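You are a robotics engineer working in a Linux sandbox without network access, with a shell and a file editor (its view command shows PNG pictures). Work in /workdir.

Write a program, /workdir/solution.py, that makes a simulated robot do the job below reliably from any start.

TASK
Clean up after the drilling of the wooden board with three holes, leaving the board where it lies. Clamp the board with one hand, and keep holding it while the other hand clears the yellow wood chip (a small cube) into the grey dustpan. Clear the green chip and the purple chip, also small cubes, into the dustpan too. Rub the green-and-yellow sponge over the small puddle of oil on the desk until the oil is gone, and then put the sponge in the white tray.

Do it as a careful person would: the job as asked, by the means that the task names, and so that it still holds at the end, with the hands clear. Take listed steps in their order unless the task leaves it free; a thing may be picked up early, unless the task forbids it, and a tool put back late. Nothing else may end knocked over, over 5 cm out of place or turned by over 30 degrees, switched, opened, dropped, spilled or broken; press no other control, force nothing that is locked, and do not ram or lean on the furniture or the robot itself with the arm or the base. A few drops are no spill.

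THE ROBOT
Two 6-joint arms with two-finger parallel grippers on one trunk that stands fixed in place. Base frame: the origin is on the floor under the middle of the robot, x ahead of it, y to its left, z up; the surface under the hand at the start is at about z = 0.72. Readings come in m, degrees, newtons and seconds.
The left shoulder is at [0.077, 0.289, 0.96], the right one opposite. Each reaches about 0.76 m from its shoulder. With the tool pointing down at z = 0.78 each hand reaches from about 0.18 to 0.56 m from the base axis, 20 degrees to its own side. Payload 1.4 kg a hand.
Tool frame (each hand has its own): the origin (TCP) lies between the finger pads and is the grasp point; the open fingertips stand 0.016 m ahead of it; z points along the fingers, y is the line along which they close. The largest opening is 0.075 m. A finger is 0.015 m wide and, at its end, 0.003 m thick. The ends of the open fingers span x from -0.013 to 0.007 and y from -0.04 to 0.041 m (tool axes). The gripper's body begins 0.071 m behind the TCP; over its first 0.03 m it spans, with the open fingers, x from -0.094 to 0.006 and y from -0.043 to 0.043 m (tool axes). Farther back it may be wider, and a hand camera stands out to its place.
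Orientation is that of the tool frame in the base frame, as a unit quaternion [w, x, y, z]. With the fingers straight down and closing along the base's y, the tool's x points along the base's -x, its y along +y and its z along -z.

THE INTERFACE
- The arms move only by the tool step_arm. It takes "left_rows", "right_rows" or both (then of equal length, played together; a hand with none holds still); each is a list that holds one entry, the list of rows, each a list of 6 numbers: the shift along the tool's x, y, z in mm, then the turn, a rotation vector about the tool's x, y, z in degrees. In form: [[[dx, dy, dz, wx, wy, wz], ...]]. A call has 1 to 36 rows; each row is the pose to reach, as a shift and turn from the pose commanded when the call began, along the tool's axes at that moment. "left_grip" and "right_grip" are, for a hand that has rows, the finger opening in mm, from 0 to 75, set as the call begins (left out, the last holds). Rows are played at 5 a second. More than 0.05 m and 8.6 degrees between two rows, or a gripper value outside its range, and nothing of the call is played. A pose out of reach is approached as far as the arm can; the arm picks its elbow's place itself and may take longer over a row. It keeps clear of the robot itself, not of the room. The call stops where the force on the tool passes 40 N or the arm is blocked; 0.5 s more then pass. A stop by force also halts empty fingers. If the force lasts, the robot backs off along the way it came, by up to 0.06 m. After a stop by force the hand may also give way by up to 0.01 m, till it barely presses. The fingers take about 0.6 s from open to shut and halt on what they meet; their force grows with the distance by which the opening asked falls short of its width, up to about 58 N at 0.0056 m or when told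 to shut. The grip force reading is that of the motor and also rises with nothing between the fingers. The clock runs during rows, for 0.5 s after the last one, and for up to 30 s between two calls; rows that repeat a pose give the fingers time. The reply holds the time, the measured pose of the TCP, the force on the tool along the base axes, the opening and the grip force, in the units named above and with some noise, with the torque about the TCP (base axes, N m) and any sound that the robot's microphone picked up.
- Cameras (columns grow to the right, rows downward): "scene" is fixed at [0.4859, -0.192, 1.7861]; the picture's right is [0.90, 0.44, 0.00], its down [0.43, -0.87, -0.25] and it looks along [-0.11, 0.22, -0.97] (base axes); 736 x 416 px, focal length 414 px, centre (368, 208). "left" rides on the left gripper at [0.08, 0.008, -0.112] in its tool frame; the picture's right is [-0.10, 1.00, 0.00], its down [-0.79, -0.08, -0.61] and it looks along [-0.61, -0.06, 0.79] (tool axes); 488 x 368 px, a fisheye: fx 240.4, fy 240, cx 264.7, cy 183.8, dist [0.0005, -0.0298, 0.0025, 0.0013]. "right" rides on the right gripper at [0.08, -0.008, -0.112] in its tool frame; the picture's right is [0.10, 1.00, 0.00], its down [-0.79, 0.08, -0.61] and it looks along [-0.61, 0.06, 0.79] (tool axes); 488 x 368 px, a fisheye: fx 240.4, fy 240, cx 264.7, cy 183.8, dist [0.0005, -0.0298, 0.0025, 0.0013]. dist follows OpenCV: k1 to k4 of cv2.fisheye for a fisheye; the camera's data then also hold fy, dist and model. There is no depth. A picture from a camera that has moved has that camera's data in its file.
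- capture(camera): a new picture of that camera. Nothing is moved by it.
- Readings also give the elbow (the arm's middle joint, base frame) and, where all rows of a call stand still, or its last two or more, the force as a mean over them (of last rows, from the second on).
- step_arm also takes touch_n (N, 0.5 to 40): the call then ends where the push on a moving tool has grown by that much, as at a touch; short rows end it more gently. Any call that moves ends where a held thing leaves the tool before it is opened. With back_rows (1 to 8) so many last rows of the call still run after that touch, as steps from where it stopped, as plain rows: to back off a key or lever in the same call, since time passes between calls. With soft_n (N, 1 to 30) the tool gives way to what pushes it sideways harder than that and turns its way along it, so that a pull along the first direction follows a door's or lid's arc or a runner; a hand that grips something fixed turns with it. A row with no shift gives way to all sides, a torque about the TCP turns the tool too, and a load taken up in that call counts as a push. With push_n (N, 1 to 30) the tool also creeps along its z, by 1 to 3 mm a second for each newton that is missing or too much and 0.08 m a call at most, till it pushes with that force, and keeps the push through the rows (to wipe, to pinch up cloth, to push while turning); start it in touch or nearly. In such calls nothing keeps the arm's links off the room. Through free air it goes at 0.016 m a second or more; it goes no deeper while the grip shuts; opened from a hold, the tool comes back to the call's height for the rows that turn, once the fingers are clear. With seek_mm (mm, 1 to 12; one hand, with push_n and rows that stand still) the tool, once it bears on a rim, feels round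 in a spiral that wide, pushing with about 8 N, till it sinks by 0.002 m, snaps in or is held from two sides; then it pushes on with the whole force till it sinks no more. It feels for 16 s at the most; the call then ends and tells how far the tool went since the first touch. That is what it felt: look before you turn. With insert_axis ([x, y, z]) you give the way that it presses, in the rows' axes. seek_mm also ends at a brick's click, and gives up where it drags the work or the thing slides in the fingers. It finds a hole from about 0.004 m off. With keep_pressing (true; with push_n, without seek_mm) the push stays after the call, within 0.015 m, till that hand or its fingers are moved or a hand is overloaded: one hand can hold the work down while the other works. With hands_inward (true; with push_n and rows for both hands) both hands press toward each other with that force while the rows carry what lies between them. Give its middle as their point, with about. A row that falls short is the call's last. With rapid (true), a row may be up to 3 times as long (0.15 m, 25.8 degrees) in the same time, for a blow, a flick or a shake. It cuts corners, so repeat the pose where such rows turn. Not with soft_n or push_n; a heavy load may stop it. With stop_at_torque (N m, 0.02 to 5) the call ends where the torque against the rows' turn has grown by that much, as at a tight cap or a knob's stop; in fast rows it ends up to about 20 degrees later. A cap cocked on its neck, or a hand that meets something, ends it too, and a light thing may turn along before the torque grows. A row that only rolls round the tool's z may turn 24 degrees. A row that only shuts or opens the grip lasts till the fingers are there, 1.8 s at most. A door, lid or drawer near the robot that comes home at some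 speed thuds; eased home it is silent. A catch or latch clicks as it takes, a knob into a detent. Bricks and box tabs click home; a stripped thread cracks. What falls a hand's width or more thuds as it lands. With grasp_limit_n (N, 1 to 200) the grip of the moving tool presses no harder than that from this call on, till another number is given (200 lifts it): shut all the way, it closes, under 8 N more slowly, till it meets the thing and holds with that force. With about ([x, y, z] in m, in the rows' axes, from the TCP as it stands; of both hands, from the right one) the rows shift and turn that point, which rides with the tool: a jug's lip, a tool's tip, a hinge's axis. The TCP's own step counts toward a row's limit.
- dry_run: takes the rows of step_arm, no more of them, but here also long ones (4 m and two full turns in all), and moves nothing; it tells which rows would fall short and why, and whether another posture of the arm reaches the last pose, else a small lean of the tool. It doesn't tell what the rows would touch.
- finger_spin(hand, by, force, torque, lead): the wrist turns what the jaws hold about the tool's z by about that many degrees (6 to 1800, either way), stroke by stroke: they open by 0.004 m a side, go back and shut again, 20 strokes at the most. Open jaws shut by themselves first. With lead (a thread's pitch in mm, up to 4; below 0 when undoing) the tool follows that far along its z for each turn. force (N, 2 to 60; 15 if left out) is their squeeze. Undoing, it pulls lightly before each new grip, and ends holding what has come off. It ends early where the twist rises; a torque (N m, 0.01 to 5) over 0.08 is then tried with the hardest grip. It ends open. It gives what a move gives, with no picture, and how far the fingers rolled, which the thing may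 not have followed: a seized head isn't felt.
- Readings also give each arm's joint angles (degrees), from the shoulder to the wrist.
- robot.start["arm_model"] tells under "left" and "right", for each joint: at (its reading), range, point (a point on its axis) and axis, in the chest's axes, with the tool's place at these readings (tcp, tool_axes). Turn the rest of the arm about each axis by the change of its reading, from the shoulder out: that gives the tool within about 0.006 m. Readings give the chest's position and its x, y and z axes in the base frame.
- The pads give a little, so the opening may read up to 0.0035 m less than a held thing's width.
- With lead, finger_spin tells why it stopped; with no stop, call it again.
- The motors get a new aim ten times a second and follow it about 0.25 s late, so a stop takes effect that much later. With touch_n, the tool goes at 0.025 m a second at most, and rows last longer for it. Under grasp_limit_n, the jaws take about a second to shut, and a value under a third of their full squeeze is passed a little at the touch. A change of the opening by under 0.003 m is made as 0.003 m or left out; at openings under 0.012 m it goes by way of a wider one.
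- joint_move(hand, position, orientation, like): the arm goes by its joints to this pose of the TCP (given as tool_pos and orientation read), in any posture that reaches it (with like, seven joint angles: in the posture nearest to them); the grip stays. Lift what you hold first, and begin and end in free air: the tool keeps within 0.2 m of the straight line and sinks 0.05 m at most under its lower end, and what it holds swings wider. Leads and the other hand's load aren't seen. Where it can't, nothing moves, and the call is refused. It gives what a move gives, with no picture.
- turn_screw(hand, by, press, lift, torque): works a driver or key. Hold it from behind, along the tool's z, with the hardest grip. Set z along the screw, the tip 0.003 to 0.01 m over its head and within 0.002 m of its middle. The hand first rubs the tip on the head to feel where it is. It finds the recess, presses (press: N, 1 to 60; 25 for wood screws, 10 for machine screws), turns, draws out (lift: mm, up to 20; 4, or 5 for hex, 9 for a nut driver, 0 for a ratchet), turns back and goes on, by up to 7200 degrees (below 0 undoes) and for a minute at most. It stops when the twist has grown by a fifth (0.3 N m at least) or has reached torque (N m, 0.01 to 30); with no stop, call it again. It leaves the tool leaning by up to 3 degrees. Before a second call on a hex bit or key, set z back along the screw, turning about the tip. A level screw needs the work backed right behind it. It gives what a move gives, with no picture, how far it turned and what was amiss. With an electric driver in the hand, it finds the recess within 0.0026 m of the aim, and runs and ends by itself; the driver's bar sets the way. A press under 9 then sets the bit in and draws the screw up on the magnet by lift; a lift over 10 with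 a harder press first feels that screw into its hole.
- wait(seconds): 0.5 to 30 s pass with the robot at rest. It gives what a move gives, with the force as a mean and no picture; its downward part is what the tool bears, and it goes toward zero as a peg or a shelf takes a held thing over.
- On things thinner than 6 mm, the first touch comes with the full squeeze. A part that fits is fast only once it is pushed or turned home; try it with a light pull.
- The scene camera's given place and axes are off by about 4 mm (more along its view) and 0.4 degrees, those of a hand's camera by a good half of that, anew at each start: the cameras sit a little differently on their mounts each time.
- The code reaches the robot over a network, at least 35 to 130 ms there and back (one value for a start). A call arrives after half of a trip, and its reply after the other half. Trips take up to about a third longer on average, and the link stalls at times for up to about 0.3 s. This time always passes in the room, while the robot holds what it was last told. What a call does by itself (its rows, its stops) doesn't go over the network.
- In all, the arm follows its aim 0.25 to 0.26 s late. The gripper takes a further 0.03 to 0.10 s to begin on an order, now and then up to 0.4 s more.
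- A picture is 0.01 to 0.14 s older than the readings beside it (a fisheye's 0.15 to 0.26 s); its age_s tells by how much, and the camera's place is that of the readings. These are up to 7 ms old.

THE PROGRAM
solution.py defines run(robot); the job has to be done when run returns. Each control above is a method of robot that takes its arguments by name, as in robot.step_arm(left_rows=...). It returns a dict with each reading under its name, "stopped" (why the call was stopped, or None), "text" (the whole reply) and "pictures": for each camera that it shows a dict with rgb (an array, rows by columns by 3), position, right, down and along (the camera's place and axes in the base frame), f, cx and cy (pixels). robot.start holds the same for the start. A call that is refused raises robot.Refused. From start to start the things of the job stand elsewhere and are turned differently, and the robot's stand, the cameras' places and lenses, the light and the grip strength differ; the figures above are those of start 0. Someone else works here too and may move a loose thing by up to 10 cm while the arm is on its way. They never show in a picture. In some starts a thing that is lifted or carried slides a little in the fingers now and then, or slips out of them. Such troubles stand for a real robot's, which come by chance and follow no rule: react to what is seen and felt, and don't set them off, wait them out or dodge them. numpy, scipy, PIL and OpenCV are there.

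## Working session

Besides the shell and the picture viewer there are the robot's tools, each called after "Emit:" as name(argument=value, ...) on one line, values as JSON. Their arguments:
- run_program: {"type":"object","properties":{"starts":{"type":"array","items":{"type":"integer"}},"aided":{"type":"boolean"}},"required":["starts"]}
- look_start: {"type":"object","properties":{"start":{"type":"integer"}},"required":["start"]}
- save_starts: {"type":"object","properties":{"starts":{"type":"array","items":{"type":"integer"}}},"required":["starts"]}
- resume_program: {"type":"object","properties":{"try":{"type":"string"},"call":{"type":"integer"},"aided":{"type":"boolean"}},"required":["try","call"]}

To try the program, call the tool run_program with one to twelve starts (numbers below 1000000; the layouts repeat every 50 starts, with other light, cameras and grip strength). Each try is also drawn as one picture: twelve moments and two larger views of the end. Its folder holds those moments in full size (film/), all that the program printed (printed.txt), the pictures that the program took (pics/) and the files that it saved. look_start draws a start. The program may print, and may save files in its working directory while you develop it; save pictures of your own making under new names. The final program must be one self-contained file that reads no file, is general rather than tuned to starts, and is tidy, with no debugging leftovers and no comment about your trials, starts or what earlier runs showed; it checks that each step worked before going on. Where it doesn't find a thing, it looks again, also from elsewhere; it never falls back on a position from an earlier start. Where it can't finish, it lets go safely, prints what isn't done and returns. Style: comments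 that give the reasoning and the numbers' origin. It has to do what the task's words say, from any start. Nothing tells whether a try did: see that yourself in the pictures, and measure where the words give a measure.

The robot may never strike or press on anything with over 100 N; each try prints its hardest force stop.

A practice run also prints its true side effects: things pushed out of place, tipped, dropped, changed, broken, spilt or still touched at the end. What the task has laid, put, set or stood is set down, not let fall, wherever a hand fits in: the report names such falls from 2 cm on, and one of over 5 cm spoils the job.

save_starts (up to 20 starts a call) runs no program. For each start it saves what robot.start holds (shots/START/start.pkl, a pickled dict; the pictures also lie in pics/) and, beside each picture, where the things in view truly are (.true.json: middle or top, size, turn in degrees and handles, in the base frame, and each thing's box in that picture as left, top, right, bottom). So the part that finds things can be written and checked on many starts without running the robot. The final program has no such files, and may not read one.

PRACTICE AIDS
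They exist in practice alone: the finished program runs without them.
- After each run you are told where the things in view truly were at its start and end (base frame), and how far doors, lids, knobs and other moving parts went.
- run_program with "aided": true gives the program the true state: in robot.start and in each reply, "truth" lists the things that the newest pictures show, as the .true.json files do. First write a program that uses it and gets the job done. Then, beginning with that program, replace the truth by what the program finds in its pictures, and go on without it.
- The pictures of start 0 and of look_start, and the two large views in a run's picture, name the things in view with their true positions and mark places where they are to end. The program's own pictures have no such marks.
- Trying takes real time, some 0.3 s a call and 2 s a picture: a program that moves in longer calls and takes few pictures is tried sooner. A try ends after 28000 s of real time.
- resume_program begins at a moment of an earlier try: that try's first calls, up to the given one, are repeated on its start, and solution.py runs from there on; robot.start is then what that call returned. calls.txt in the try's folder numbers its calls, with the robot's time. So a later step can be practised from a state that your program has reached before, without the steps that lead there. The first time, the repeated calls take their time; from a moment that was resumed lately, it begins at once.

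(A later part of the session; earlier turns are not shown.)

```bash
cd /workdir; ls; wc -l src/*.py
```

```text
build.sh
dev.py
e1.py
ed.py
exp1.py
exp2.py
exp3.py
exp4.py
exp5.py
exp6.py
kin0.py
log.txt
mock.py
mont.py
old
pics
runs
shots
solution.py
src
start0
t1.py
t10.py
t11.py
t12.py
t13.py
t14.py
t15.py
t16.py
t17.py
t18.py
t19.py
t2.py
t20.py
t21.py
t22.py
t23.py
t24.py
t25.py
t26.py
t27.py
t28.py
t29.py
t3.py
t30.py
t31.py
t32.py
t33.py
t34.py
t35.py
t36.py
t37.py
t38.py
t39.py
t4.py
t40.py
t41.py
t42.py
t5.py
t6.py
t7.py
t8.py
t9.py
tab.py
v
   80 src/a_base.py
  103 src/b_arm.py
  392 src/c_vis.py
  330 src/d_plan.py
  103 src/e_act.py
  516 src/f_job.py
  112 src/z_dev.py
 1636 total
```

```bash
cd /workdir; cat src/a_base.py src/b_arm.py
```

```text
import collections
import functools
import itertools

import cv2
import numpy as np
from scipy.spatial.transform import Rotation

# ---------------------------------------------------------------- geometry

DESK = 0.72                                   # height of the desk top
SIDE = {"left": 1.0, "right": -1.0}
OTHER = {"left": "right", "right": "left"}
UP = np.array([0.0, 0.0, 1.0])


def turn(axis, angle):
    """Rotation matrices about axis 0, 1 or 2; the angle may be an array."""
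    angle = np.asarray(angle, float)
    i, j = (axis + 1) % 3, (axis + 2) % 3
    R = np.zeros(angle.shape + (3, 3))
    R[..., axis, axis] = 1
    R[..., i, i] = R[..., j, j] = np.cos(angle)
    R[..., j, i] = np.sin(angle)
    R[..., i, j] = -np.sin(angle)
    return R


def pose(p, R):
    p = np.asarray(p, float)
    T = np.zeros(np.broadcast_shapes(p.shape[:-1], R.shape[:-2]) + (4, 4))
    T[..., :3, :3], T[..., :3, 3], T[..., 3, 3] = R, p, 1
    return T


def inv(T):
    return pose(-T[:3, :3].T @ T[:3, 3], T[:3, :3].T)


def apply(T, points):
    return np.asarray(points, float) @ T[:3, :3].T + T[:3, 3]


def shifted(T, by):
    return pose(T[..., :3, 3] + by, T[..., :3, :3])


def rotvec(R):
    return Rotation.from_matrix(R).as_rotvec()


def apart(A, B):
    """Distance (m) and angle (degrees) between two poses."""
    return np.linalg.norm(A[:3, 3] - B[:3, 3]), np.degrees(np.linalg.norm(rotvec(A[:3, :3].T @ B[:3, :3])))


def line(A, B, step=0.01, turn_step=3.0):
    """Poses on the straight way from A to B, without A."""
    distance, angle = apart(A, B)
    n = max(1, int(np.ceil(max(distance / step, angle / turn_step))))
    s = np.arange(1, n + 1)[:, None] / n
    R = A[:3, :3] @ Rotation.from_rotvec(s * rotvec(A[:3, :3].T @ B[:3, :3])).as_matrix()
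    return list(pose(A[:3, 3] + s * (B[:3, 3] - A[:3, 3]), R))


def tool_rot(heading, lean=0.0, cant=0.0):
    """Tool orientation (degrees). All zero: fingers down, camera on the robot's side. lean tips
    the fingers towards the heading, which lowers the camera; cant tips the line of closing."""
    heading, lean, cant = np.radians(heading), np.radians(lean), np.radians(cant)
    return turn(2, heading) @ turn(0, cant) @ turn(1, -lean) @ np.diag([-1.0, 1.0, -1.0])


def placed(place):
    """A thing's place is (x, y, height of its foot, yaw in radians)."""
    return pose(place[:3], turn(2, place[3]))


def grid(*axes):
    """All combinations of the given values, one array for each axis."""
    return np.array(list(itertools.product(*axes)), float).T


# ---------------------------------------------------------------- the arm
# Link lengths (m) and joint ranges as robot.start["arm_model"] gives them. The six angles are:
# swivel, shoulder, elbow, wrist pitch, wrist yaw, roll.

UPPER, FORE, WRIST = 0.264, np.array([0.245, 0, 0.06]), 0.074
HAND = np.array([0.1663, 0, -0.044])          # from the wrist to the TCP
FLANGE = np.array([[0.0, 0, 1], [0, 1, 0], [-1, 0, 0]])
# Some degrees inside the stops. The elbow keeps 11 degrees from straight: nearer, the hand can't be steered.
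LIMIT = np.radians([[-140, -85, 25, -85, -80, -114], [140, 115, 170, 85, 80, 114]])


def foot(hand):
    return np.array([0.06, 0.3 * SIDE[hand], 0.96])


def frames(hand, q):
    """Poses of upper arm, forearm, wrist link and tool."""
    q = np.moveaxis(np.asarray(q, float), -1, 0)
    R1 = turn(2, q[0])
    R2 = R1 @ turn(1, q[1])
    R3 = R2 @ turn(1, q[2] - np.pi / 2)
    R4 = R3 @ turn(1, q[3])
    R6 = R4 @ turn(2, q[4]) @ turn(0, q[5])
    shoulder = foot(hand) + R1 @ [0.02, 0, 0]
    elbow = shoulder + R2 @ [0, 0, UPPER]
    wrist = elbow + R3 @ FORE
    return pose(shoulder, R2), pose(elbow, R3), pose(wrist, R4), pose(wrist + R4 @ [WRIST, 0, 0] + R6 @ HAND, R6 @ FLANGE)


def joints(hand, T):
    """The angles for a tool pose. Out of reach, the elbow comes out 5 degrees from straight, beyond its limit."""
    R6 = T[..., :3, :3] @ FLANGE.T
    w = T[..., :3, 3] - R6 @ HAND - foot(hand)
    swivel = np.arctan2(w[..., 1], w[..., 0])
    M = turn(2, -swivel) @ R6
    pitch = np.arctan2(-M[..., 2, 0], M[..., 0, 0])
    r = np.hypot(w[..., 0], w[..., 1]) - 0.02 - WRIST * np.cos(pitch)
    z = w[..., 2] + WRIST * np.sin(pitch)
    fore = np.linalg.norm(FORE)
    bend = np.arccos(np.clip((r * r + z * z - UPPER ** 2 - fore ** 2) / (2 * UPPER * fore), -1, 0.996))
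    shoulder = np.arctan2(r, z) - np.arctan2(fore * np.sin(bend), UPPER + fore * np.cos(bend))
    elbow = bend + np.arctan2(FORE[2], FORE[0])
    return np.stack([swivel, shoulder, elbow, pitch - (shoulder + elbow - np.pi / 2),
                     np.arcsin(np.clip(M[..., 1, 0], -1, 1)), np.arctan2(-M[..., 1, 2], M[..., 1, 1])], -1)


def slack(q):
    """Degrees from the nearest end of a joint's range; below 0 the pose is out of reach."""
    return np.degrees(np.minimum(q - LIMIT[0], LIMIT[1] - q).min(-1))


def spare(q):
    """How much farther the arm could reach, in m."""
    return (UPPER + np.linalg.norm(FORE)) * (1 - np.cos((q[..., 2] - np.arctan2(FORE[2], FORE[0])) / 2))


def friction(hand, T):
    """By how much each joint stops short of its command, as measured with small steps to and fro.
    The shoulder's share grows with the reach."""
    return np.radians([0.2, 0.2 + 1.07 * np.linalg.norm(T[:2, 3] - foot(hand)[:2]), 0.25, 0.2, 0.25, 0.3])


# The arm's bulk as balls (x, y, z, radius) in the frames above, after the gripper's given
# measures and the arm's outline in the pictures. The first three of a finger are its tip.
FINGER = np.array([[-0.003, 0.002, 0.009, 0.007], [0, 0.003, -0.003, 0.007], [-0.015, 0.003, -0.003, 0.007]]
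                  + [[x, 0.006, -0.018, 0.009] for x in (-0.002, -0.019, -0.035)]
                  + [[x, 0.009, -0.036, 0.012] for x in (-0.005, -0.028, -0.051)]
                  + [[x, 0.012, -0.056, 0.014] for x in (-0.006, -0.032, -0.058, -0.083)])
BODY = ([[x, y, -0.074, 0.017] for x in (-0.009, -0.044, -0.079) for y in (-0.032, 0, 0.032)]
        + [[-0.044, 0, z, 0.033] for z in (-0.1, -0.125, -0.15, -0.175)] + [[-0.085, 0, -0.098, 0.018]]
        + [[x, 0, -0.116, 0.009] for x in (0, 0.02, 0.04, 0.06)])                # the camera's stalk
LINKS = (np.array([[0, 0, z, 0.045] for z in (0, 0.06, 0.12, 0.18)]),
         np.array([[0, 0, 0, 0.055], [0.01, 0, 0.05, 0.05]] + [[x, 0, 0.04, 0.05] for x in (0.06, 0.11, 0.16, 0.205)]),
         np.array([[0, 0, 0, 0.048], [0.04, 0, 0.02, 0.036], [0.074, 0, 0.058, 0.044]]))


def carried(T, balls):
    """Balls given in the frames T, in the base frame."""
    P = balls[:, :3] @ np.swapaxes(T[..., :3, :3], -1, -2) + T[..., None, :3, 3]
    return np.concatenate([P, np.broadcast_to(balls[:, 3:], P.shape[:-1] + (1,))], -1)


def hand_balls(hand, opening):
    finger = FINGER + [0, opening / 2, 0, 0]
    return np.vstack([finger, finger * [1, -1, 1, 1], BODY, [0.087, 0.008 * SIDE[hand], -0.121, 0.017]])


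def arm_balls(hand, q, tool_balls):
    parts = [carried(T, balls) for T, balls in zip(frames(hand, q), LINKS + (tool_balls,))]
    return np.concatenate(parts[::-1], -2)


def gaps(A, B):
    """The free room between each of the n arms A and each of the m arms B, as an n by m array."""
    A, b = A.astype(np.float32), B.astype(np.float32).reshape(-1, 4)
    squares = (b[:, :3] ** 2).sum(1)
    out = np.empty((len(A), len(B)))
    for i, a in enumerate(A):
        d = np.sqrt(np.maximum((a[:, :3] ** 2).sum(1)[:, None] + squares - 2 * a[:, :3] @ b[:, :3].T, 0))
        out[i] = ((d - a[:, 3:]).min(0) - b[:, 3]).reshape(len(B), -1).min(1)
    return out
```

```bash
cd /workdir; cat src/d_plan.py
```

```text
# ---------------------------------------------------------------- keeping clear

# Each thing as upright boxes: middle x and y, size in x and y, height.
BOXES = {name: [(0, 0, CHIP, CHIP, CHIP)] for name in CHIPS}
BOXES["board"], BOXES["sponge"] = [(0, 0, *BOARD)], [(0, 0, *SPONGE)]
BOXES["tray"] = [box for s in (1, -1) for box in ((0.079 * s, 0, 0.011, 0.119, 0.032), (0, 0.056 * s, 0.169, 0.007, 0.032))]
BOXES["pan"] = [(-0.081, 0, 0.008, 0.245, 0.055), (-0.145, 0, 0.13, 0.035, 0.064)] + [
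    (x, y, length, 0.006, top) for y in (-0.121, 0.121)
    for x, length, top in ((-0.04, 0.085, 0.052), (0.033, 0.066, 0.043), (0.099, 0.066, 0.022))]
# In the base frame (x, y, yaw, half sizes, top): the desk; the robot's plate, with the 15 mm that the robot
# keeps off it; its pole, the arms' feet, and a fence on either side, short of the room's wall.
FIXED = [(0, 0, 0, 9, 9, DESK), (0, 0, 0, 0.165, 0.45, 0.9), (0, 0, 0, 0.06, 0.08, 2.0)] + [
    box for s in (1, -1) for box in ((0.06, 0.3 * s, 0, 0.04, 0.04, 1.0), (0, 1.68 * s, 0, 9, 1, 9))]
GUARD = 0.012        # the robot itself halts an arm this near to the other one
MARGIN = 0.025       # a hand is up to 20 mm from where it is read
# The room to keep over the desk's things on the way, and how steeply it is gained from a tighter end.
# A leaning hand's camera hangs low and may be tilted 12 mm lower still, so the wider one comes first.
WIDE, NARROW = (0.042, 0.6), (MARGIN, 0.1)


def boxes_of(things, leave_out=None):
    return [(*apply(placed(place), [x, y, 0])[:2], place[3], sx / 2, sy / 2, place[2] + height)
            for name, place in things.items() if name != leave_out for x, y, sx, sy, height in BOXES[name]]


def distances(balls, boxes):
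    """How far each ball is from the nearest box."""
    x, y, z = (balls[..., i, None].astype(np.float32) for i in range(3))
    bx, by, yaw, half_x, half_y, top = np.array(boxes, np.float32).T
    x, y, c, s = x - bx, y - by, np.cos(yaw), np.sin(yaw)
    out = (np.abs(c * x + s * y) - half_x, np.abs(c * y - s * x) - half_y, z - top)
    return np.sqrt(sum(np.maximum(d, 0) ** 2 for d in out).min(-1)) - balls[..., 3]


def between(hand, a, b, step=0.025, turn_step=6.0):
    """Joint angles on the straight way from a to b, without a, at about such steps of the tool."""
    T = frames(hand, np.linspace(a, b, 9))[3]
    length = np.linalg.norm(np.diff(T[:, :3, 3], axis=0), axis=1).max() * 8
    angle = np.degrees(np.linalg.norm(rotvec(np.swapaxes(T[:-1, :3, :3], 1, 2) @ T[1:, :3, :3]), axis=1)).max() * 8
    return np.linspace(a, b, int(max(length / step, angle / turn_step)) + 2)[1:]


def route(hand, start, goal, tool_balls, boxes, other, berth=NARROW):
    """Joint angles that lead from start to goal clear of the boxes and the other arm, or None."""
    rng = np.random.default_rng()
    margin, slope = np.transpose([berth, NARROW])

    def room(q):
        """To the desk with its things, and to the robot."""
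        balls = arm_balls(hand, q, tool_balls)
        desk, robot = (distances(balls[:, :-len(LINKS[0])], part).min(1) for part in (boxes[:1] + boxes[len(FIXED):], FIXED[1:]))
        return np.c_[desk, np.minimum(robot, gaps(other[None], balls)[0] - GUARD)]

    ends = np.array([start, goal])
    end_poses, end_room, end_slack = frames(hand, ends)[3], room(ends), min(0, slack(ends).min())

    def clear(a, b):
        q = between(hand, a, b, 0.015, 5.0)
        away = np.linalg.norm(frames(hand, q)[3][:, None, :3, 3] - end_poses[:, :3, 3], axis=-1)
        wanted = np.minimum(margin, (end_room - 0.003 + slope * away[..., None]).min(1))
        return slack(b) >= end_slack and np.all(room(q) > wanted)

    def shortened(path):
        for _ in range(40 if len(path) > 2 else 0):
            i, j = np.sort(rng.choice(len(path) - 1, 2, replace=False))
            a, b = (path[k] + rng.random() * (path[k + 1] - path[k]) for k in (i, j))
            if clear(a, b):
                path = path[:i + 1] + [a, b] + path[j + 1:]
        return pruned(path)

    def pruned(path):
        if len(path) == 1:
            return path
        reached = next((j for j in range(len(path) - 1, 1, -1) if clear(path[0], path[j])), 1)
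        return path[:1] + pruned(path[reached:])

    # As low as will do, since what slips from the fingers then has less far to fall.
    for lift in (0, 0.02, 0.04, 0.07, 0.11, 0.16):
        path = [start, *joints(hand, shifted(end_poses, lift * UP)), goal]
        if all(clear(a, b) for a, b in zip(path, path[1:])):
            return pruned(path)

    # Otherwise two random trees grow towards each other (RRT-Connect), ever wider round the straight way.
    trees = [([start], [0]), ([goal], [0])]
    weights = np.array([3, 3, 2, 1.5, 1.2, 0.7])                 # about how far each joint moves the hand

    def grow(tree, target, steps):
        nodes, parents = tree
        i = int(np.linalg.norm((np.array(nodes) - target) * weights, axis=1).argmin())
        for _ in range(steps):
            far = np.linalg.norm((target - nodes[i]) * weights)
            q = nodes[i] + (target - nodes[i]) * min(1, 0.4 / max(far, 1e-9))
            if not clear(nodes[i], q):
                return False
            nodes.append(q)
            parents.append(i)
            i = len(nodes) - 1
            if far <= 0.4:
                return True
        return False

    def branch(tree):
        nodes, parents = tree
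        chain = [len(nodes) - 1]
        while chain[-1]:
            chain.append(parents[chain[-1]])
        return [nodes[i] for i in chain]

    for k in range(1200):
        near, far = trees[k % 2], trees[1 - k % 2]
        size = len(near[0])
        target = start + rng.random() * (goal - start) + rng.normal(size=6) * min(0.25 + k / 300, 1.0)
        grow(near, np.clip(target, *LIMIT), 2)
        if len(near[0]) > size and grow(far, near[0][-1], 30):
            return shortened(branch(trees[0])[::-1] + branch(trees[1])[1:])
    return None


# ---------------------------------------------------------------- choosing how to take and put
# Every way of doing a thing gets a cost that stands for its risk: 0 is easy, 1 is worth a detour.

# way leads from T up to the hover; the fingers come with the one opening and close to shut.
Stance = collections.namedtuple("Stance", "cost T way opening balls shut", defaults=[None] * 4 + [0.0])
ACROSS, BY_CORNER = 0.044, 0.02               # the openings at which the sponge is held with 6 to 9 N
HOVER = 0.05


def short_of(value, wanted):
    return np.maximum(1 - value / wanted, 0) ** 2


def strain(q):
    """The cost of leaving the joints less than 12 degrees, or the arm less than 30 mm, for corrections."""
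    return 2 * short_of(slack(q), 12) + 3 * short_of(spare(q), 0.03)


def stances(hand, T, cost, opening, boxes, ways, load=None, tip_boxes=None, most=500):
    """The tool poses T that the hand can take and back away from by one of the ways, cheapest first."""
    T, cost = np.concatenate([T] * len(ways)), np.concatenate([cost + 0.1 * i for i in range(len(ways))])
    way = np.concatenate([np.broadcast_to(way, (len(T) // len(ways), 3)) for way in ways])
    q = joints(hand, np.stack([T, shifted(T, way)], 1))
    cost = cost + strain(q).max(1)
    order = np.flatnonzero(slack(q).min(1) > 0)
    order = order[np.argsort(cost[order])]
    tool_balls = hand_balls(hand, opening)
    fingers = 2 * len(FINGER)
    found = []
    for chunk in np.array_split(order, len(order) // 200 + 1):
        if len(chunk) == 0 or len(found) >= most and sorted(s.cost for s in found)[most - 1] < cost[chunk[0]]:
            break
        balls = arm_balls(hand, q[chunk], tool_balls)
        room = distances(balls[:, 0, :-len(LINKS[0])], boxes)
        if tip_boxes is not None:
            room[:, :fingers] = distances(balls[:, 0, :fingers], tip_boxes)
        # A hand steered by its camera is right to 5 mm at the fingertips and to 4 degrees.
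        wanted = 0.005 + 0.07 * np.linalg.norm(balls[:, 0, :room.shape[1], :3] - T[chunk, None, :3, 3], axis=-1)
        sure = (room / wanted).min(1)
        high = distances(balls[:, 1, :-len(LINKS[0])], boxes).min(1)
        total = cost[chunk] + 3 * short_of(high, MARGIN)
        if load is None:
            eye = carried(shifted(T[chunk], way[chunk] / 2), np.array([[0.08, 0, -0.112, 0]]))
            sight = eye + (carried(T[chunk], np.array([[0, 0, 0.01, 0]])) - eye) * np.linspace(0.2, 0.8, 7)[:, None]
            total += 4 * short_of(distances(sight, (tip_boxes or boxes)[1:]).min(1), 0.018)      # something may hide the thing
        else:
            sure = np.minimum(sure, distances(carried(T[chunk], load), boxes[1:]).min(1) / 0.012)
        total += 5 * short_of(sure, 1.3)
        found += [Stance(total[k], T[i], way[i], opening, balls[k].reshape(-1, 4))
                  for k, i in enumerate(chunk) if sure[k] > 0.15 and high[k] > 0.008]
    return sorted(found, key=lambda s: s.cost)[:most]


def crowding(gap):
    """The cost of two arms this near to each other; each is steered some mm off its plan."""
    return np.where(gap > GUARD + 0.005, 6 * short_of(gap - GUARD, 0.05), np.inf)


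def sponge_grasps(hand, place, boxes):
    """Across its width, with the tips 11 mm over the desk for the wiping. Lying crosswise far off, it can
    only be taken by a corner, to be laid down nearer; dragged by its top, it would roll over."""
    face, lean = grid((0, 180), range(0, 51, 5))
    R = tool_rot(np.degrees(place[3]) + face, lean)
    T = pose(place[:3] + 0.019 * UP - R @ [-0.003, 0, 0.01], R)
    across = stances(hand, T, ((lean - 20) / 40) ** 2, 0.075, boxes, [HOVER * UP])
    x, y, lean = grid((1, -1), (1, -1), range(20, 51, 5))
    R = tool_rot(np.degrees(place[3] + np.arctan2(-y, -x)), lean)
    T = pose(apply(placed(place), np.c_[0.028 * x, 0.013 * y, 0 * x + 0.007]) - R @ [0.006, 0, 0.016], R)    # 24 mm in
    by_corner = stances(hand, T, 4 + ((lean - 35) / 30) ** 2, 0.075, boxes, [HOVER * UP])
    return [s._replace(shut=ACROSS) for s in across] + [s._replace(shut=BY_CORNER) for s in by_corner]


def grasps(hand, name, place, boxes, most=500):
    """Ways to take a chip or the sponge."""
    if name == "sponge":
        return sponge_grasps(hand, place, boxes)
    # Best square on, with the tips 9 mm past the middle; askew, canted or short where nothing else goes.
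    face, skew, lean, cant, short = grid(range(0, 360, 90), range(-30, 46, 15), range(-30, 66, 5), (-10, 0, 10), (0, 0.005, 0.01))
    R = tool_rot(np.degrees(place[3]) + face + skew, lean, cant)
    T = pose(place[:3] + CHIP / 2 * UP - R @ [-0.003, 0, 0.007] - R[:, :, 2] * short[:, None], R)
    cost = np.minimum(np.abs(skew) / 15, 2) + np.abs(cant) / 10 + (short / 0.007) ** 2 + ((lean - 20) / 50) ** 2
    return stances(hand, T, cost, 0.06, boxes, [HOVER * UP, -HOVER * 1.2 * R[:, :, 2]], most=most)


def pinches():
    """Where the board can be pinched without being turned by it: the middle, the direction of closing
    (in the board's frame), the width there and a cost. A finger is 24 mm wide at the board's top,
    so it bears 12.6 mm from the middle of the round hole."""
    found = [((x, y), (1, 0), 0.015, 0.0) for x in (-0.0245, 0.0245) for y in (0.045, 0.054, 0.063)]   # the long hole's sides
    found += [((0, 0.093), (0, 1), 0.014, 0.5), ((0, 0.0103), (0, 1), 0.0234, 1.5)]                    # its ends
    found += [((x, ROUND_HOLE), (1, 0), 0.0194, 1.0) for x in (-0.0223, 0.0223)]                      # the round hole's sides
    found += [((0, y), (1, 0), BOARD[0], 0.5) for y in (-0.085, -0.06, -0.03, 0, 0.03, 0.06, 0.085)]   # right across
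    for side, a in itertools.product((1, -1), np.radians([35, 45, 55])):     # from a corner of the long hole to the board's
        inner = np.array([0.017 - 0.012 * np.cos(a), 0.086 - 0.012 * np.sin(a)])
        way = np.array([np.sin(a), np.cos(a)])
        width = ([0.032, 0.1] - inner) @ way
        found.append(((inner + way * width / 2) * [side, 1], way * [side, 1], width, 3.5 + 3 * abs(a - np.pi / 4)))
    return found


def clamps(hand, place, boxes, other_boxes):
    """Ways to pinch the board, with the fingertips 11 mm below its top."""
    found = []
    for middle, way, width, cost in pinches():
        face, lean = grid((-90, 90), np.arange(0, 56, 5))
        R = tool_rot(np.degrees(place[3] + np.arctan2(way[1], way[0])) + face, lean)
        tip = np.array([[0.006, 0, 0.016], [-0.008, 0, 0.016], [0.006, 0, 0.004], [-0.02, 0, 0.004]]) @ np.swapaxes(R, 1, 2)
        T = pose(apply(placed(place), [*middle, BOARD[2] - 0.011]) - np.c_[tip.mean(1)[:, :2], tip[..., 2].min(1)], R)
        opening = min(width + 0.021, 0.075)   # this puts the inner finger near the middle of its hole
        for stance in stances(hand, T, cost + ((lean - 25) / 50) ** 2, opening, boxes, [HOVER * UP], tip_boxes=other_boxes):
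            found.append(stance._replace(balls=arm_balls(hand, joints(hand, stance.T), hand_balls(hand, width)), shut=width))
    return sorted(found, key=lambda s: s.cost)


def hold_of(name, place, T):
    """A thing's pose in the tool's frame once the fingers, closing at T, have squared it to themselves."""
    hold = inv(T) @ placed(place)
    if name == "sponge":
        return hold
    up, middle = hold[:3, 2] * [1, 0, 1], apply(hold, [0, 0, CHIP / 2]) * [1, 0, 1]
    R = turn(1, np.arctan2(up[0], up[2]))
    return pose(middle - R[:, 2] * CHIP / 2, R)


def load_balls(name, hold):
    """A held thing as balls in the tool's frame."""
    if name == "sponge":
        balls = [[x, y, 0.016, 0.019] for x in (-0.03, 0, 0.03) for y in (-0.015, 0.015)]
    else:
        balls = [[0, 0, CHIP / 2, 0.022]]
    return carried(hold, np.array(balls))


def placings(hand, name, hold, spots, boxes):
    """Ways to set the held thing down. A spot is x, y, height, yaw, cost. The thing may be tipped
    about the line of closing: it then touches with an edge and settles by a few mm."""
    sponge = name == "sponge"
    index, tip = grid(range(len(spots)), (0, -8, 8, -15, 15) if sponge else (0, -10, 10, -20, 20, -30, 30))
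    spots = spots[index.astype(int)]
    R = turn(2, spots[:, 3]) @ hold[:3, :3].T @ turn(1, np.radians(tip))
    body = apply(hold, corners(*SPONGE[:2], 0, SPONGE[2]) if sponge else HULL[name]) @ np.swapaxes(R, 1, 2)
    T = pose(spots[:, :3] - np.c_[body.mean(1)[:, :2], body[..., 2].min(1)], R)
    steep = np.maximum(np.degrees(np.arccos(-R[:, 2, 2].clip(-1, 1))) - 30, 0)     # then the camera is too low to see well
    cost = spots[:, 4] + (tip / (12 if sponge else 25)) ** 2 + (steep / 20) ** 2
    # From 70 mm up the load clears the pan's walls.
    return stances(hand, T, cost, 0.075 if sponge else 0.05, boxes, [0.07 * UP], load_balls(name, hold), most=300)


YAWS = np.radians(range(0, 360, 15))


def pan_spots(place):
    """Well inside the pan, 35 mm or more from where its flat floor ends."""
    x, y, yaw = grid(np.linspace(-0.035, 0.035, 5), np.linspace(-0.066, 0.066, 7), YAWS)
    return np.c_[apply(placed(place), np.c_[x, y, 0 * x + PAN_FLOOR]), yaw, 0.4 * (x / 0.035) ** 2 + 0.2 * (y / 0.066) ** 2]


def tray_spots(place):
    x, yaw = grid((0, -0.01, 0.01), np.radians([0, 180, -8, 8, 172, 188]))
    return np.c_[apply(placed(place), np.c_[x, 0 * x, 0 * x + TRAY_FLOOR]), place[3] + yaw, np.abs(x) * 20 + np.abs(np.sin(yaw)) * 3]


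def desk_spots(name, scene, things, puddle):
    """Places with bare, dry desk all round them: x, y and a cost for too little of it."""
    xy = grid(np.arange(0.3, 0.62, 0.03), np.arange(-0.3, 0.31, 0.03)).T
    free = cv2.distanceTransform((scene.bare(things) & scene.wood()).astype(np.uint8), cv2.DIST_L2, 3)
    room = sample(free, scene.project(np.c_[xy, np.full(len(xy), DESK)])) * (scene.T[2, 3] - DESK) / scene.f[0]
    if puddle is not None:
        room = np.minimum(room, np.linalg.norm(xy - puddle, axis=1) - 0.03)
    room -= np.linalg.norm(HULL[name][:, :2], axis=1).max()
    return np.c_[xy, 4 * short_of(room, 0.035)][room > 0]


def strokes(yaw, balls, boxes, aside=(0, 0)):
    """The shifts that rub a sponge over the desk: four rounds that close in from 21 by 32 mm off their
    middle. They are cut short where the balls would come within 10 mm of something."""
    angle = np.arange(1, 49) * np.pi / 6
    rise = np.minimum(angle / 2, 1)[:, None]
    size = np.minimum(1, 1.5 - angle / 24)
    wanted = rise * (np.c_[0.021 * size * np.sin(angle), 0.032 * size * np.cos(angle), 0 * angle] @ turn(2, yaw).T + [*aside, 0])
    shares = np.linspace(1, 0, 11)
    moved = balls + np.pad(shares[:, None, None] * wanted, ((0, 0), (0, 0), (0, 1)))[:, :, None]
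    fits = distances(moved, boxes[1:]).min(-1) > 0.01
    fits[-1] = True
    return wanted * shares[fits.argmax(0), None]


def wipe_spots(middle, boxes):
    """The sponge on the oil, turned any way; cheaper where the strokes have more room."""
    spots = []
    for yaw in YAWS:
        balls = load_balls("sponge", placed([*middle, DESK, yaw]))
        there, anywhere = (np.linalg.norm(strokes(yaw, balls, b), axis=1).sum() for b in (boxes, FIXED))
        spots.append([*middle, DESK, yaw, 10 * (1 - there / anywhere)])
    return np.array(spots)


def alike(options, T):
    """Which of the stances lie within 15 mm and 12 degrees of T."""
    poses = np.array([option.T for option in options])
    cosine = ((poses[:, :3, :3] * T[:3, :3]).sum((1, 2)) - 1) / 2
    return (np.linalg.norm(poses[:, :3, 3] - T[:3, 3], axis=1) < 0.015) & (cosine > np.cos(np.radians(12)))


def bulk(options):
    return np.array([option.balls for option in options])


def hover_of(stance):
    return shifted(stance.T, stance.way)
```

```bash
cd /workdir; cat src/e_act.py; sed -n 1,260p src/f_job.py
```

```text
# ---------------------------------------------------------------- moving an arm

class Setback(Exception):
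    """A step didn't work out; the text tells how."""


class Arm:
    def __init__(self, robot, hand):
        self.robot, self.hand = robot, hand
        self.read(robot.start)
        self.lead = np.zeros(6)               # by how much the joints' commands are ahead of their readings
        self.mount = inv(self.at) @ camera_pose(robot.start["pictures"][hand])
        self.load, self.hold = None, None     # the thing in the fingers, and its pose in the tool's frame
        self.clamp = None                     # the stance in which it holds the board
        self.spread = self.opening            # the opening with which it came to the last thing
        self.sighting = None                  # of its last look: the thing's place, and the hand's shift and swing
        self.hover = None                     # where to back away to, while the hand is down at a thing
        self.trail = []                       # the poses by which it has come here

    def read(self, reply):
        w, x, y, z = reply[self.hand + "_orientation"]
        self.at = pose(reply[self.hand + "_tool_pos"], Rotation.from_quat([x, y, z, w]).as_matrix())
        self.opening, self.squeeze = reply[self.hand + "_opening"], reply[self.hand + "_finger_force"]

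    def holds(self):
        """Whether the fingers still have what they took. The sponge pushes back with about 6 N;
        a chip is 30 to 42 mm across, and the board 14 mm at its thinnest."""
        if self.load == "sponge":
            return self.squeeze > 2
        return (0.02 < self.opening < 0.046 if self.load else self.opening > 0.008) and self.squeeze > 3

    def tool_balls(self, opening=0.0):
        balls = hand_balls(self.hand, max(opening, self.opening))
        return np.vstack([balls, load_balls(self.load, self.hold)]) if self.load else balls

    def balls(self):
        return arm_balls(self.hand, joints(self.hand, self.at), self.tool_balls())

    def step(self, rows, opening=None, **options):
        """One call of step_arm. Tells why the robot stopped, if it did."""
        if opening is not None:
            options[self.hand + "_grip"] = opening * 1000
        reply = self.robot.step_arm(**{self.hand + "_rows": [np.round(rows, 3).tolist()]}, **options)
        self.read(reply)
        if reply["stopped"]:
            self.lead = np.zeros(6)
        return reply["stopped"]

    def play(self, poses, opening):
        """Takes the reading through the poses. Each joint is commanded ahead by its friction; that lead
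        changes sides within 0.2 degrees of turning back."""
        q = joints(self.hand, np.array([self.at, *poses]))
        aims = [frames(self.hand, q[0] + self.lead)[3]]
        for T, before, now in zip(poses, q, q[1:]):
            lag = friction(self.hand, T)
            self.lead = np.clip(self.lead + lag * np.degrees(now - before) / 0.1, -lag, lag)
            aims += line(aims[-1], frames(self.hand, now + self.lead)[3], 0.048, 8.4)    # a row's limits
        aims = np.array(aims + aims[-1:])     # the last one twice, to be at rest for a picture
        for i in range(0, len(aims) - 1, 24):                    # 24 rows turn by less than half a turn
            steps = inv(aims[i]) @ aims[i + 1:i + 25]
            stopped = self.step(np.c_[steps[:, :3, 3] * 1000, np.degrees(rotvec(steps[:, :3, :3]))], opening)
            if stopped or apart(aims[i + len(steps)], self.at)[0] > 0.04:
                return stopped or "it fell short"
        return None

    def follow(self, poses, opening=None):
        for _ in range(5):
            stopped = self.play(poses, opening)
            if self.load and not self.holds():
                raise Setback(f"the {self.hand} hand has lost the {self.load}")
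            if not stopped:
                return
            if "left the tool" not in stopped:                   # the soft sponge sets that stop off while it is held
                break
            nearest = np.argmin([apart(T, self.at)[0] for T in poses])
            poses = poses[min(nearest + 1, len(poses) - 1):]
        raise Setback(f"the {self.hand} arm was stopped: {stopped}")

    def settle(self, T, within=0.002):
        """Goes straight to T, and takes up what is left if that is more than wanted."""
        for leeway in (within, max(within, 0.003), max(within, 0.004)):
            distance, angle = apart(self.at, T)
            if distance > leeway or angle > 500 * leeway:
                self.follow(line(self.at, T, 0.012))

    def press(self, rows):
        """Sinks by up to 3 mm a row till the load bears. Unlike a stop at a touch, this isn't fooled by friction."""
        self.step(np.zeros((rows, 6)), push_n=2, insert_axis=(-self.at[2, :3]).tolist())

    def grip(self, opening, force=200):
        self.step(np.zeros((1, 6)), opening, grasp_limit_n=force)

    def back_away(self):
        if self.hover is not None:
            hover, self.hover = self.hover, None
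            self.settle(hover, 0.012)

    def view(self, other):
        picture = self.robot.capture(camera=self.hand)["pictures"][self.hand]
        hidden = [other.balls()] + ([carried(self.at, load_balls(self.load, self.hold))] if self.load else [])
        return View(picture, np.vstack(hidden), mount=self.mount, opening=self.opening)


# ---------------------------------------------------------------- the job

THINGS = ("board", "pan", "tray", "sponge") + CHIPS              # what others can lie on comes first
PARK = {hand: pose([0.27, 0.47 * s, 0.98], tool_rot(20 * s)) for hand, s in SIDE.items()}    # out of the scene camera's way
LOOKOUTS = ((0.3, 0.1), (0.3, 0.3), (0.44, 0.3), (0.44, 0.1))    # for the left hand; from each it sees 0.3 m round
MIDDLE = np.array([0.45, 0.0])                # of the part of the desk that is worked on
PUDDLE = 0.0008                               # the least area of one: half of what they measure
TRIES = 8                                     # for each step
EASY = 4.0                                    # at a lower cost than this, the other hand isn't considered


class Job:
    def __init__(self, robot):
        self.robot = robot
        self.arms = [Arm(robot, hand) for hand in SIDE]
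        self.things = {}                      # the places of the things that lie about, as last seen
        self.scene, self.clutter = None, np.zeros((0, 6))
        self.bias, self.drift = np.zeros(3), np.zeros(3)         # the scene camera's error: as made up for, and still to be
        self.puddle, self.rubs, self.wiped = None, 0, False
        self.tried = []                       # poses that the hands have set out for
        self.set_down = []                    # names of the things put on the desk meanwhile
        self.setbacks = 0                     # in the step at hand

    def other(self, arm):
        return self.arms[1 - self.arms.index(arm)]

    def carrier(self, name):
        return next((arm for arm in self.arms if arm.load == name), None)

    def boxes(self, leave_out=None):
        clutter = [box for box in self.clutter if self.puddle is None or np.linalg.norm(box[:2] - self.puddle) > 0.05]    # not its glare
        return FIXED + clutter + boxes_of(self.things, leave_out)

    def lies_in(self, name, vessel):
        if name not in self.things or vessel not in self.things:
            return False
        at = inv(placed(self.things[vessel])) @ placed(self.things[name])
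        if vessel == "pan":                   # its middle over the flat floor
            return np.all(np.abs(at[:2, 3]) < (0.068, 0.1))
        return np.all(np.abs(apply(at, HULL[name])[:, :2]) < (0.082, 0.057))      # all of it within the rim

    # ------------------------------------------------------------ getting about

    def travel(self, arm, T, opening=None):
        """Goes to T; out of a tight place, first some way back as it came."""
        for back, berth in itertools.product((0, 5, 15), (WIDE, NARROW)):
            poses = [arm.at] + arm.trail[::-1][:back]
            path = route(arm.hand, joints(arm.hand, poses[-1]), joints(arm.hand, T), arm.tool_balls(opening or 0),
                         self.boxes(), self.other(arm).balls(), berth)
            if path:
                q = np.vstack([between(arm.hand, a, b) for a, b in zip(path, path[1:])])
                poses = poses[1:] + list(frames(arm.hand, q)[3])
                arm.trail = []
                arm.follow(poses, opening)
                arm.trail = poses
                return
        raise Setback(f"the {arm.hand} arm finds no free way")

    def park(self, arm):
        if not arm.load and not arm.clamp and apart(arm.at, PARK[arm.hand])[0] > 0.02:
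            arm.back_away()
            self.travel(arm, PARK[arm.hand])

    def beside(self, arm, stance):
        """Where the hand's camera sees what the held sponge hides from the hover: 0.1 m to one side,
        over the desk, and a little back, since the camera looks ahead."""
        across = stance.T[:3, 1]
        T = shifted(hover_of(stance), np.array([s * 0.1 * across + back * np.cross(UP, across) for back in (0.03, 0) for s in (1, -1)]))
        cost = 20 * np.linalg.norm(T[:, :2, 3] - MIDDLE, axis=1) + [0, 0, 1, 1]
        options = stances(arm.hand, T, cost, arm.opening, self.boxes(), [0 * UP], load_balls(arm.load, arm.hold))
        return options[0].T if options else hover_of(stance)

    # ------------------------------------------------------------ looking

    def realign(self):
        """Shifts all that is known to where a hand has last seen things: the scene camera is off
        by up to 20 mm, and near the end of an arm's reach that decides."""
        shift, self.drift = self.drift, np.zeros(3)
        self.bias = self.bias + shift
        self.things = {name: place + [*shift, 0] for name, place in self.things.items()}
        self.tried = [shifted(T, shift) for T in self.tried]
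        self.clutter[:, :2] += shift[:2]
        if self.scene is not None:
            self.scene.T = shifted(self.scene.T, shift)
        if self.puddle is not None:
            self.puddle = self.puddle + shift[:2]

    def survey(self):
        """Parks the free hands and looks from above. Gives the names of the things seen."""
        for arm in self.arms:
            self.park(arm)
        self.realign()
        self.scene = View(self.robot.capture(camera="scene")["pictures"]["scene"], np.vstack([arm.balls() for arm in self.arms]), self.bias)
        held = [arm.load or arm.clamp and "board" for arm in self.arms]
        hidden = [name for name, place in self.things.items() if sample(self.scene.open, self.scene.project([place[:3]]))[0] < 1]
        seen = [name for name in THINGS if name not in held + hidden and self.spot(self.scene, name)]
        self.clutter = self.scene.clutter(self.things)
        if self.puddle is None:
            self.spot(self.scene, "oil")
        return seen

    def spot(self, view, name):
        """Notes where the view shows the named thing, if it does."""
        if name == "oil":
            patches = [patch for patch in view.oil(self.things) if cv2.contourArea(patch) > PUDDLE]
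            if patches:
                self.puddle = (patches[0].min(0) + patches[0].max(0)) / 2
            return bool(patches)
        found = view.find(name, self.things, self.things.get(name))
        if found:
            self.things[name] = found[0]
        return bool(found)

    def locate(self, *names):
        """Makes sure that these things' places are known: from above, or else with the hands' cameras."""
        def missing(name):
            return self.puddle is None if name == "oil" else name not in self.things and not self.carrier(name)

        if any(map(missing, names)):
            self.survey()
        for name in filter(missing, names):
            if not any(self.search(arm, name) for arm in self.arms if not arm.clamp):
                raise Setback(f"the {name} is nowhere to be seen")

    def search(self, arm, name):
        found = False
        for x, y in LOOKOUTS:
            try:
                self.travel(arm, pose([x, y * SIDE[arm.hand], 0.88], tool_rot(0)))
            except Setback:
                continue
            found = self.spot(arm.view(self.other(arm)), name)
            if found:
                break
        self.park(arm)
        return found

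    def sight(self, arm, name, stance, again=False, needed=True):
        """Looks at a thing with the hand's camera, maybe again from nearby. The stance is planned for the
        thing's known place; gives what the hand has to read in order to lie so to the thing as it truly is."""
        view = arm.view(self.other(arm))
        read = view.tool
        known = expected = self.things[name]
        if again:
            expected = arm.sighting[0]
            view.correct(*arm.sighting[1:])
        found = view.find(name, self.things, expected)
        if found:
            place, true = found[0], found[1] @ inv(arm.mount)
            period = np.radians(SYMMETRY[name])
            place[3] = known[3] + (place[3] - known[3] + period / 2) % period - period / 2
            off = (place - known)[:3] * [1, 1, 0]
            if np.linalg.norm(place[:3] - known[:3]) > 0.04 or abs(place[3] - known[3]) > 0.3:      # beyond both cameras' errors
                self.things[name] = place
                self.drift = off * 0.01 / max(np.linalg.norm(off), 0.04)     # a little, in case they are that far apart
                raise Setback(f"the {name} has been moved")
        if found and not (again and np.linalg.norm(place[:3] - expected[:3]) > 0.015):              # two good looks agree within 5 mm
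            arm.sighting, self.drift = (place, true[:3, 3] - read[:3, 3], true[:3, :3] @ read[:3, :3].T), 0.8 * off
        elif needed:
            del self.things[name]
            raise Setback(f"the {arm.hand} hand doesn't see the {name}")
        place, shift, swing = arm.sighting
        T = stance.T
        seen = placed(place) @ inv(placed(known)) @ T
        # A few degrees matter less than reach and room: near their ends, the turn is left out.
        turns = Rotation.from_rotvec(np.outer((1, 0.5, 0), rotvec(swing.T @ seen[:3, :3] @ T[:3, :3].T))).as_matrix()
        options = pose(seen[:3, 3] - shift, turns @ T[:3, :3])
        q = joints(arm.hand, np.stack([options, shifted(options, stance.way)], 1))
        room = gaps(self.other(arm).balls()[None], arm_balls(arm.hand, q, arm.tool_balls()).reshape(3, -1, 4))[0]
        cost = [0, 0.3, 1.2] + 6 * short_of(room - GUARD, 0.03) + strain(q).max(1)
        cost[(slack(q).min(1) < 0) | (room < GUARD - 0.003)] = np.inf
        if cost.min() == np.inf:
            raise Setback(f"as the {arm.hand} hand sees the {name}, it can't get there this way")
        return options[cost.argmin()]

    # ------------------------------------------------------------ planning

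    def costs(self, options):
        """A stance costs more for each time it has been tried, so that a retry goes about it differently."""
        return np.array([option.cost for option in options]) + sum(0.8 * alike(options, T) for T in self.tried)

    def placing(self, arm, name, hold, spots, other_balls):
        options = placings(arm.hand, name, hold, spots, self.boxes(name)) if len(spots) else []
        if not options:
            return Stance(np.inf)
        cost = self.costs(options) + crowding(gaps(other_balls[None], bulk(options))[0])
        return options[cost.argmin()]._replace(cost=cost.min())

    def pairing(self, picks, partners):
        return self.costs(picks)[:, None] + self.costs(partners) + crowding(gaps(bulk(picks), bulk(partners)))

    def plan(self, arm, name, goals, partners=None):
        """The best way for an arm to take a thing to each of goals(arm, shut), which are sets of spots, while
        the other arm is in one of the partner stances, or where it is now. Gives cost, grasp and partner."""
        if partners is None:
            partners = [Stance(0, self.other(arm).at, balls=self.other(arm).balls())]
        picks = grasps(arm.hand, name, self.things[name], self.boxes(name))
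        best = (np.inf, None, None)
        if not picks or not partners:
            return best
        total = self.pairing(picks, partners)
        goals = functools.cache(goals)
        for _ in range(25):
            i, j = np.unravel_index(total.argmin(), total.shape)
            if total[i, j] >= best[0] - 0.3:
                break
            pick, partner = picks[i], partners[j]
            hold = hold_of(name, self.things[name], pick.T)
            puts = [self.placing(arm, name, hold, spots, partner.balls) for spots in goals(arm, pick.shut)]
            cost = total[i, j] + sum(put.cost for put in puts)
            if cost < best[0]:
                park, there, on = joints(arm.hand, np.array([PARK[arm.hand], hover_of(pick), hover_of(puts[0])]))
                empty = hand_balls(arm.hand, pick.opening)
                if (route(arm.hand, park, there, empty, self.boxes(), partner.balls)
                        and route(arm.hand, there, on, np.vstack([empty, load_balls(name, hold)]), self.boxes(name), partner.balls)):
                    best = (cost, pick, partner)
            total[np.ix_(alike(picks, pick.T), alike(partners, partner.T))] = np.inf
        return best

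    def choose(self, name, vessel, goals, partners=lambda arm: None):
        """The arm, grasp and partner stance with which to take a thing; first the arm on its vessel's side."""
        best = (np.inf, None, None, None)
        for arm in self.arms if self.things[vessel][1] > 0 else self.arms[::-1]:
            if best[0] > EASY:
                best = min(best, (*self.plan(arm, name, goals, partners(arm)), arm), key=lambda plan: plan[0])
        if best[3] is None:
            raise Setback(f"no hand has a way to take the {name} to the {vessel}")
        return best[3], best[1], best[2]

    def relay_spots(self, arm, name, taker, extra=0.0):
        """Places where the arm could put a thing on the desk for the taker to have it again. They cost
        what that would; for the yellow chip, with the taker's other hand on the board."""
        boxes, holder = self.boxes(name), self.other(taker)
        partners = [Stance(0, PARK[holder.hand], balls=arm_balls(holder.hand, joints(holder.hand, PARK[holder.hand]), holder.tool_balls()))]
        if name == "yellow":
            partners = clamps(holder.hand, self.things["board"], boxes, self.boxes("board"))[:300:4]
        spots = []
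        for x, y, cost in desk_spots(name, self.scene, self.things, self.puddle):
            away = [(x, y) - foot(hand)[:2] for hand in (taker.hand, arm.hand)]
            yaw = np.arctan2(away[0][1], away[0][0])             # square to the taker, the sponge lengthwise
            picks = np.linalg.norm(away, axis=1).max() < 0.68 and grasps(taker.hand, name, np.array([x, y, DESK, yaw]), boxes, 30)
            if picks and partners:
                cost += self.pairing(picks, partners).min() + 2 * np.linalg.norm(away[1]) + extra
                spots += [[x, y, DESK, yaw + np.radians(a + b), cost + abs(b) / 30]
                          for a in range(0, 360, SYMMETRY[name]) for b in (0, -15, 15, -30, 30)]
        return np.array([spot for spot in spots if spot[4] < np.inf]).reshape(-1, 5)

    def chip_spots(self, arm, name):
        """In the pan or, if only the other hand gets there, on the desk for that hand to take it on. With the
        yellow chip the hands then have to change over at the board, so that is kept for when all else has failed."""
        pan = self.things["pan"]
        if SIDE[arm.hand] * pan[1] > 0:
            return pan_spots(pan)
        extra = max(14 - 5 * self.setbacks, 0) * (name == "yellow") + 10 * self.set_down.count(name)
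        return np.vstack([pan_spots(pan), self.relay_spots(arm, name, self.other(arm), extra)])

    def sponge_spots(self, arm, shut):
        """What the sponge is still to be taken to. Held by a corner, it is first laid lengthwise before the arm."""
```

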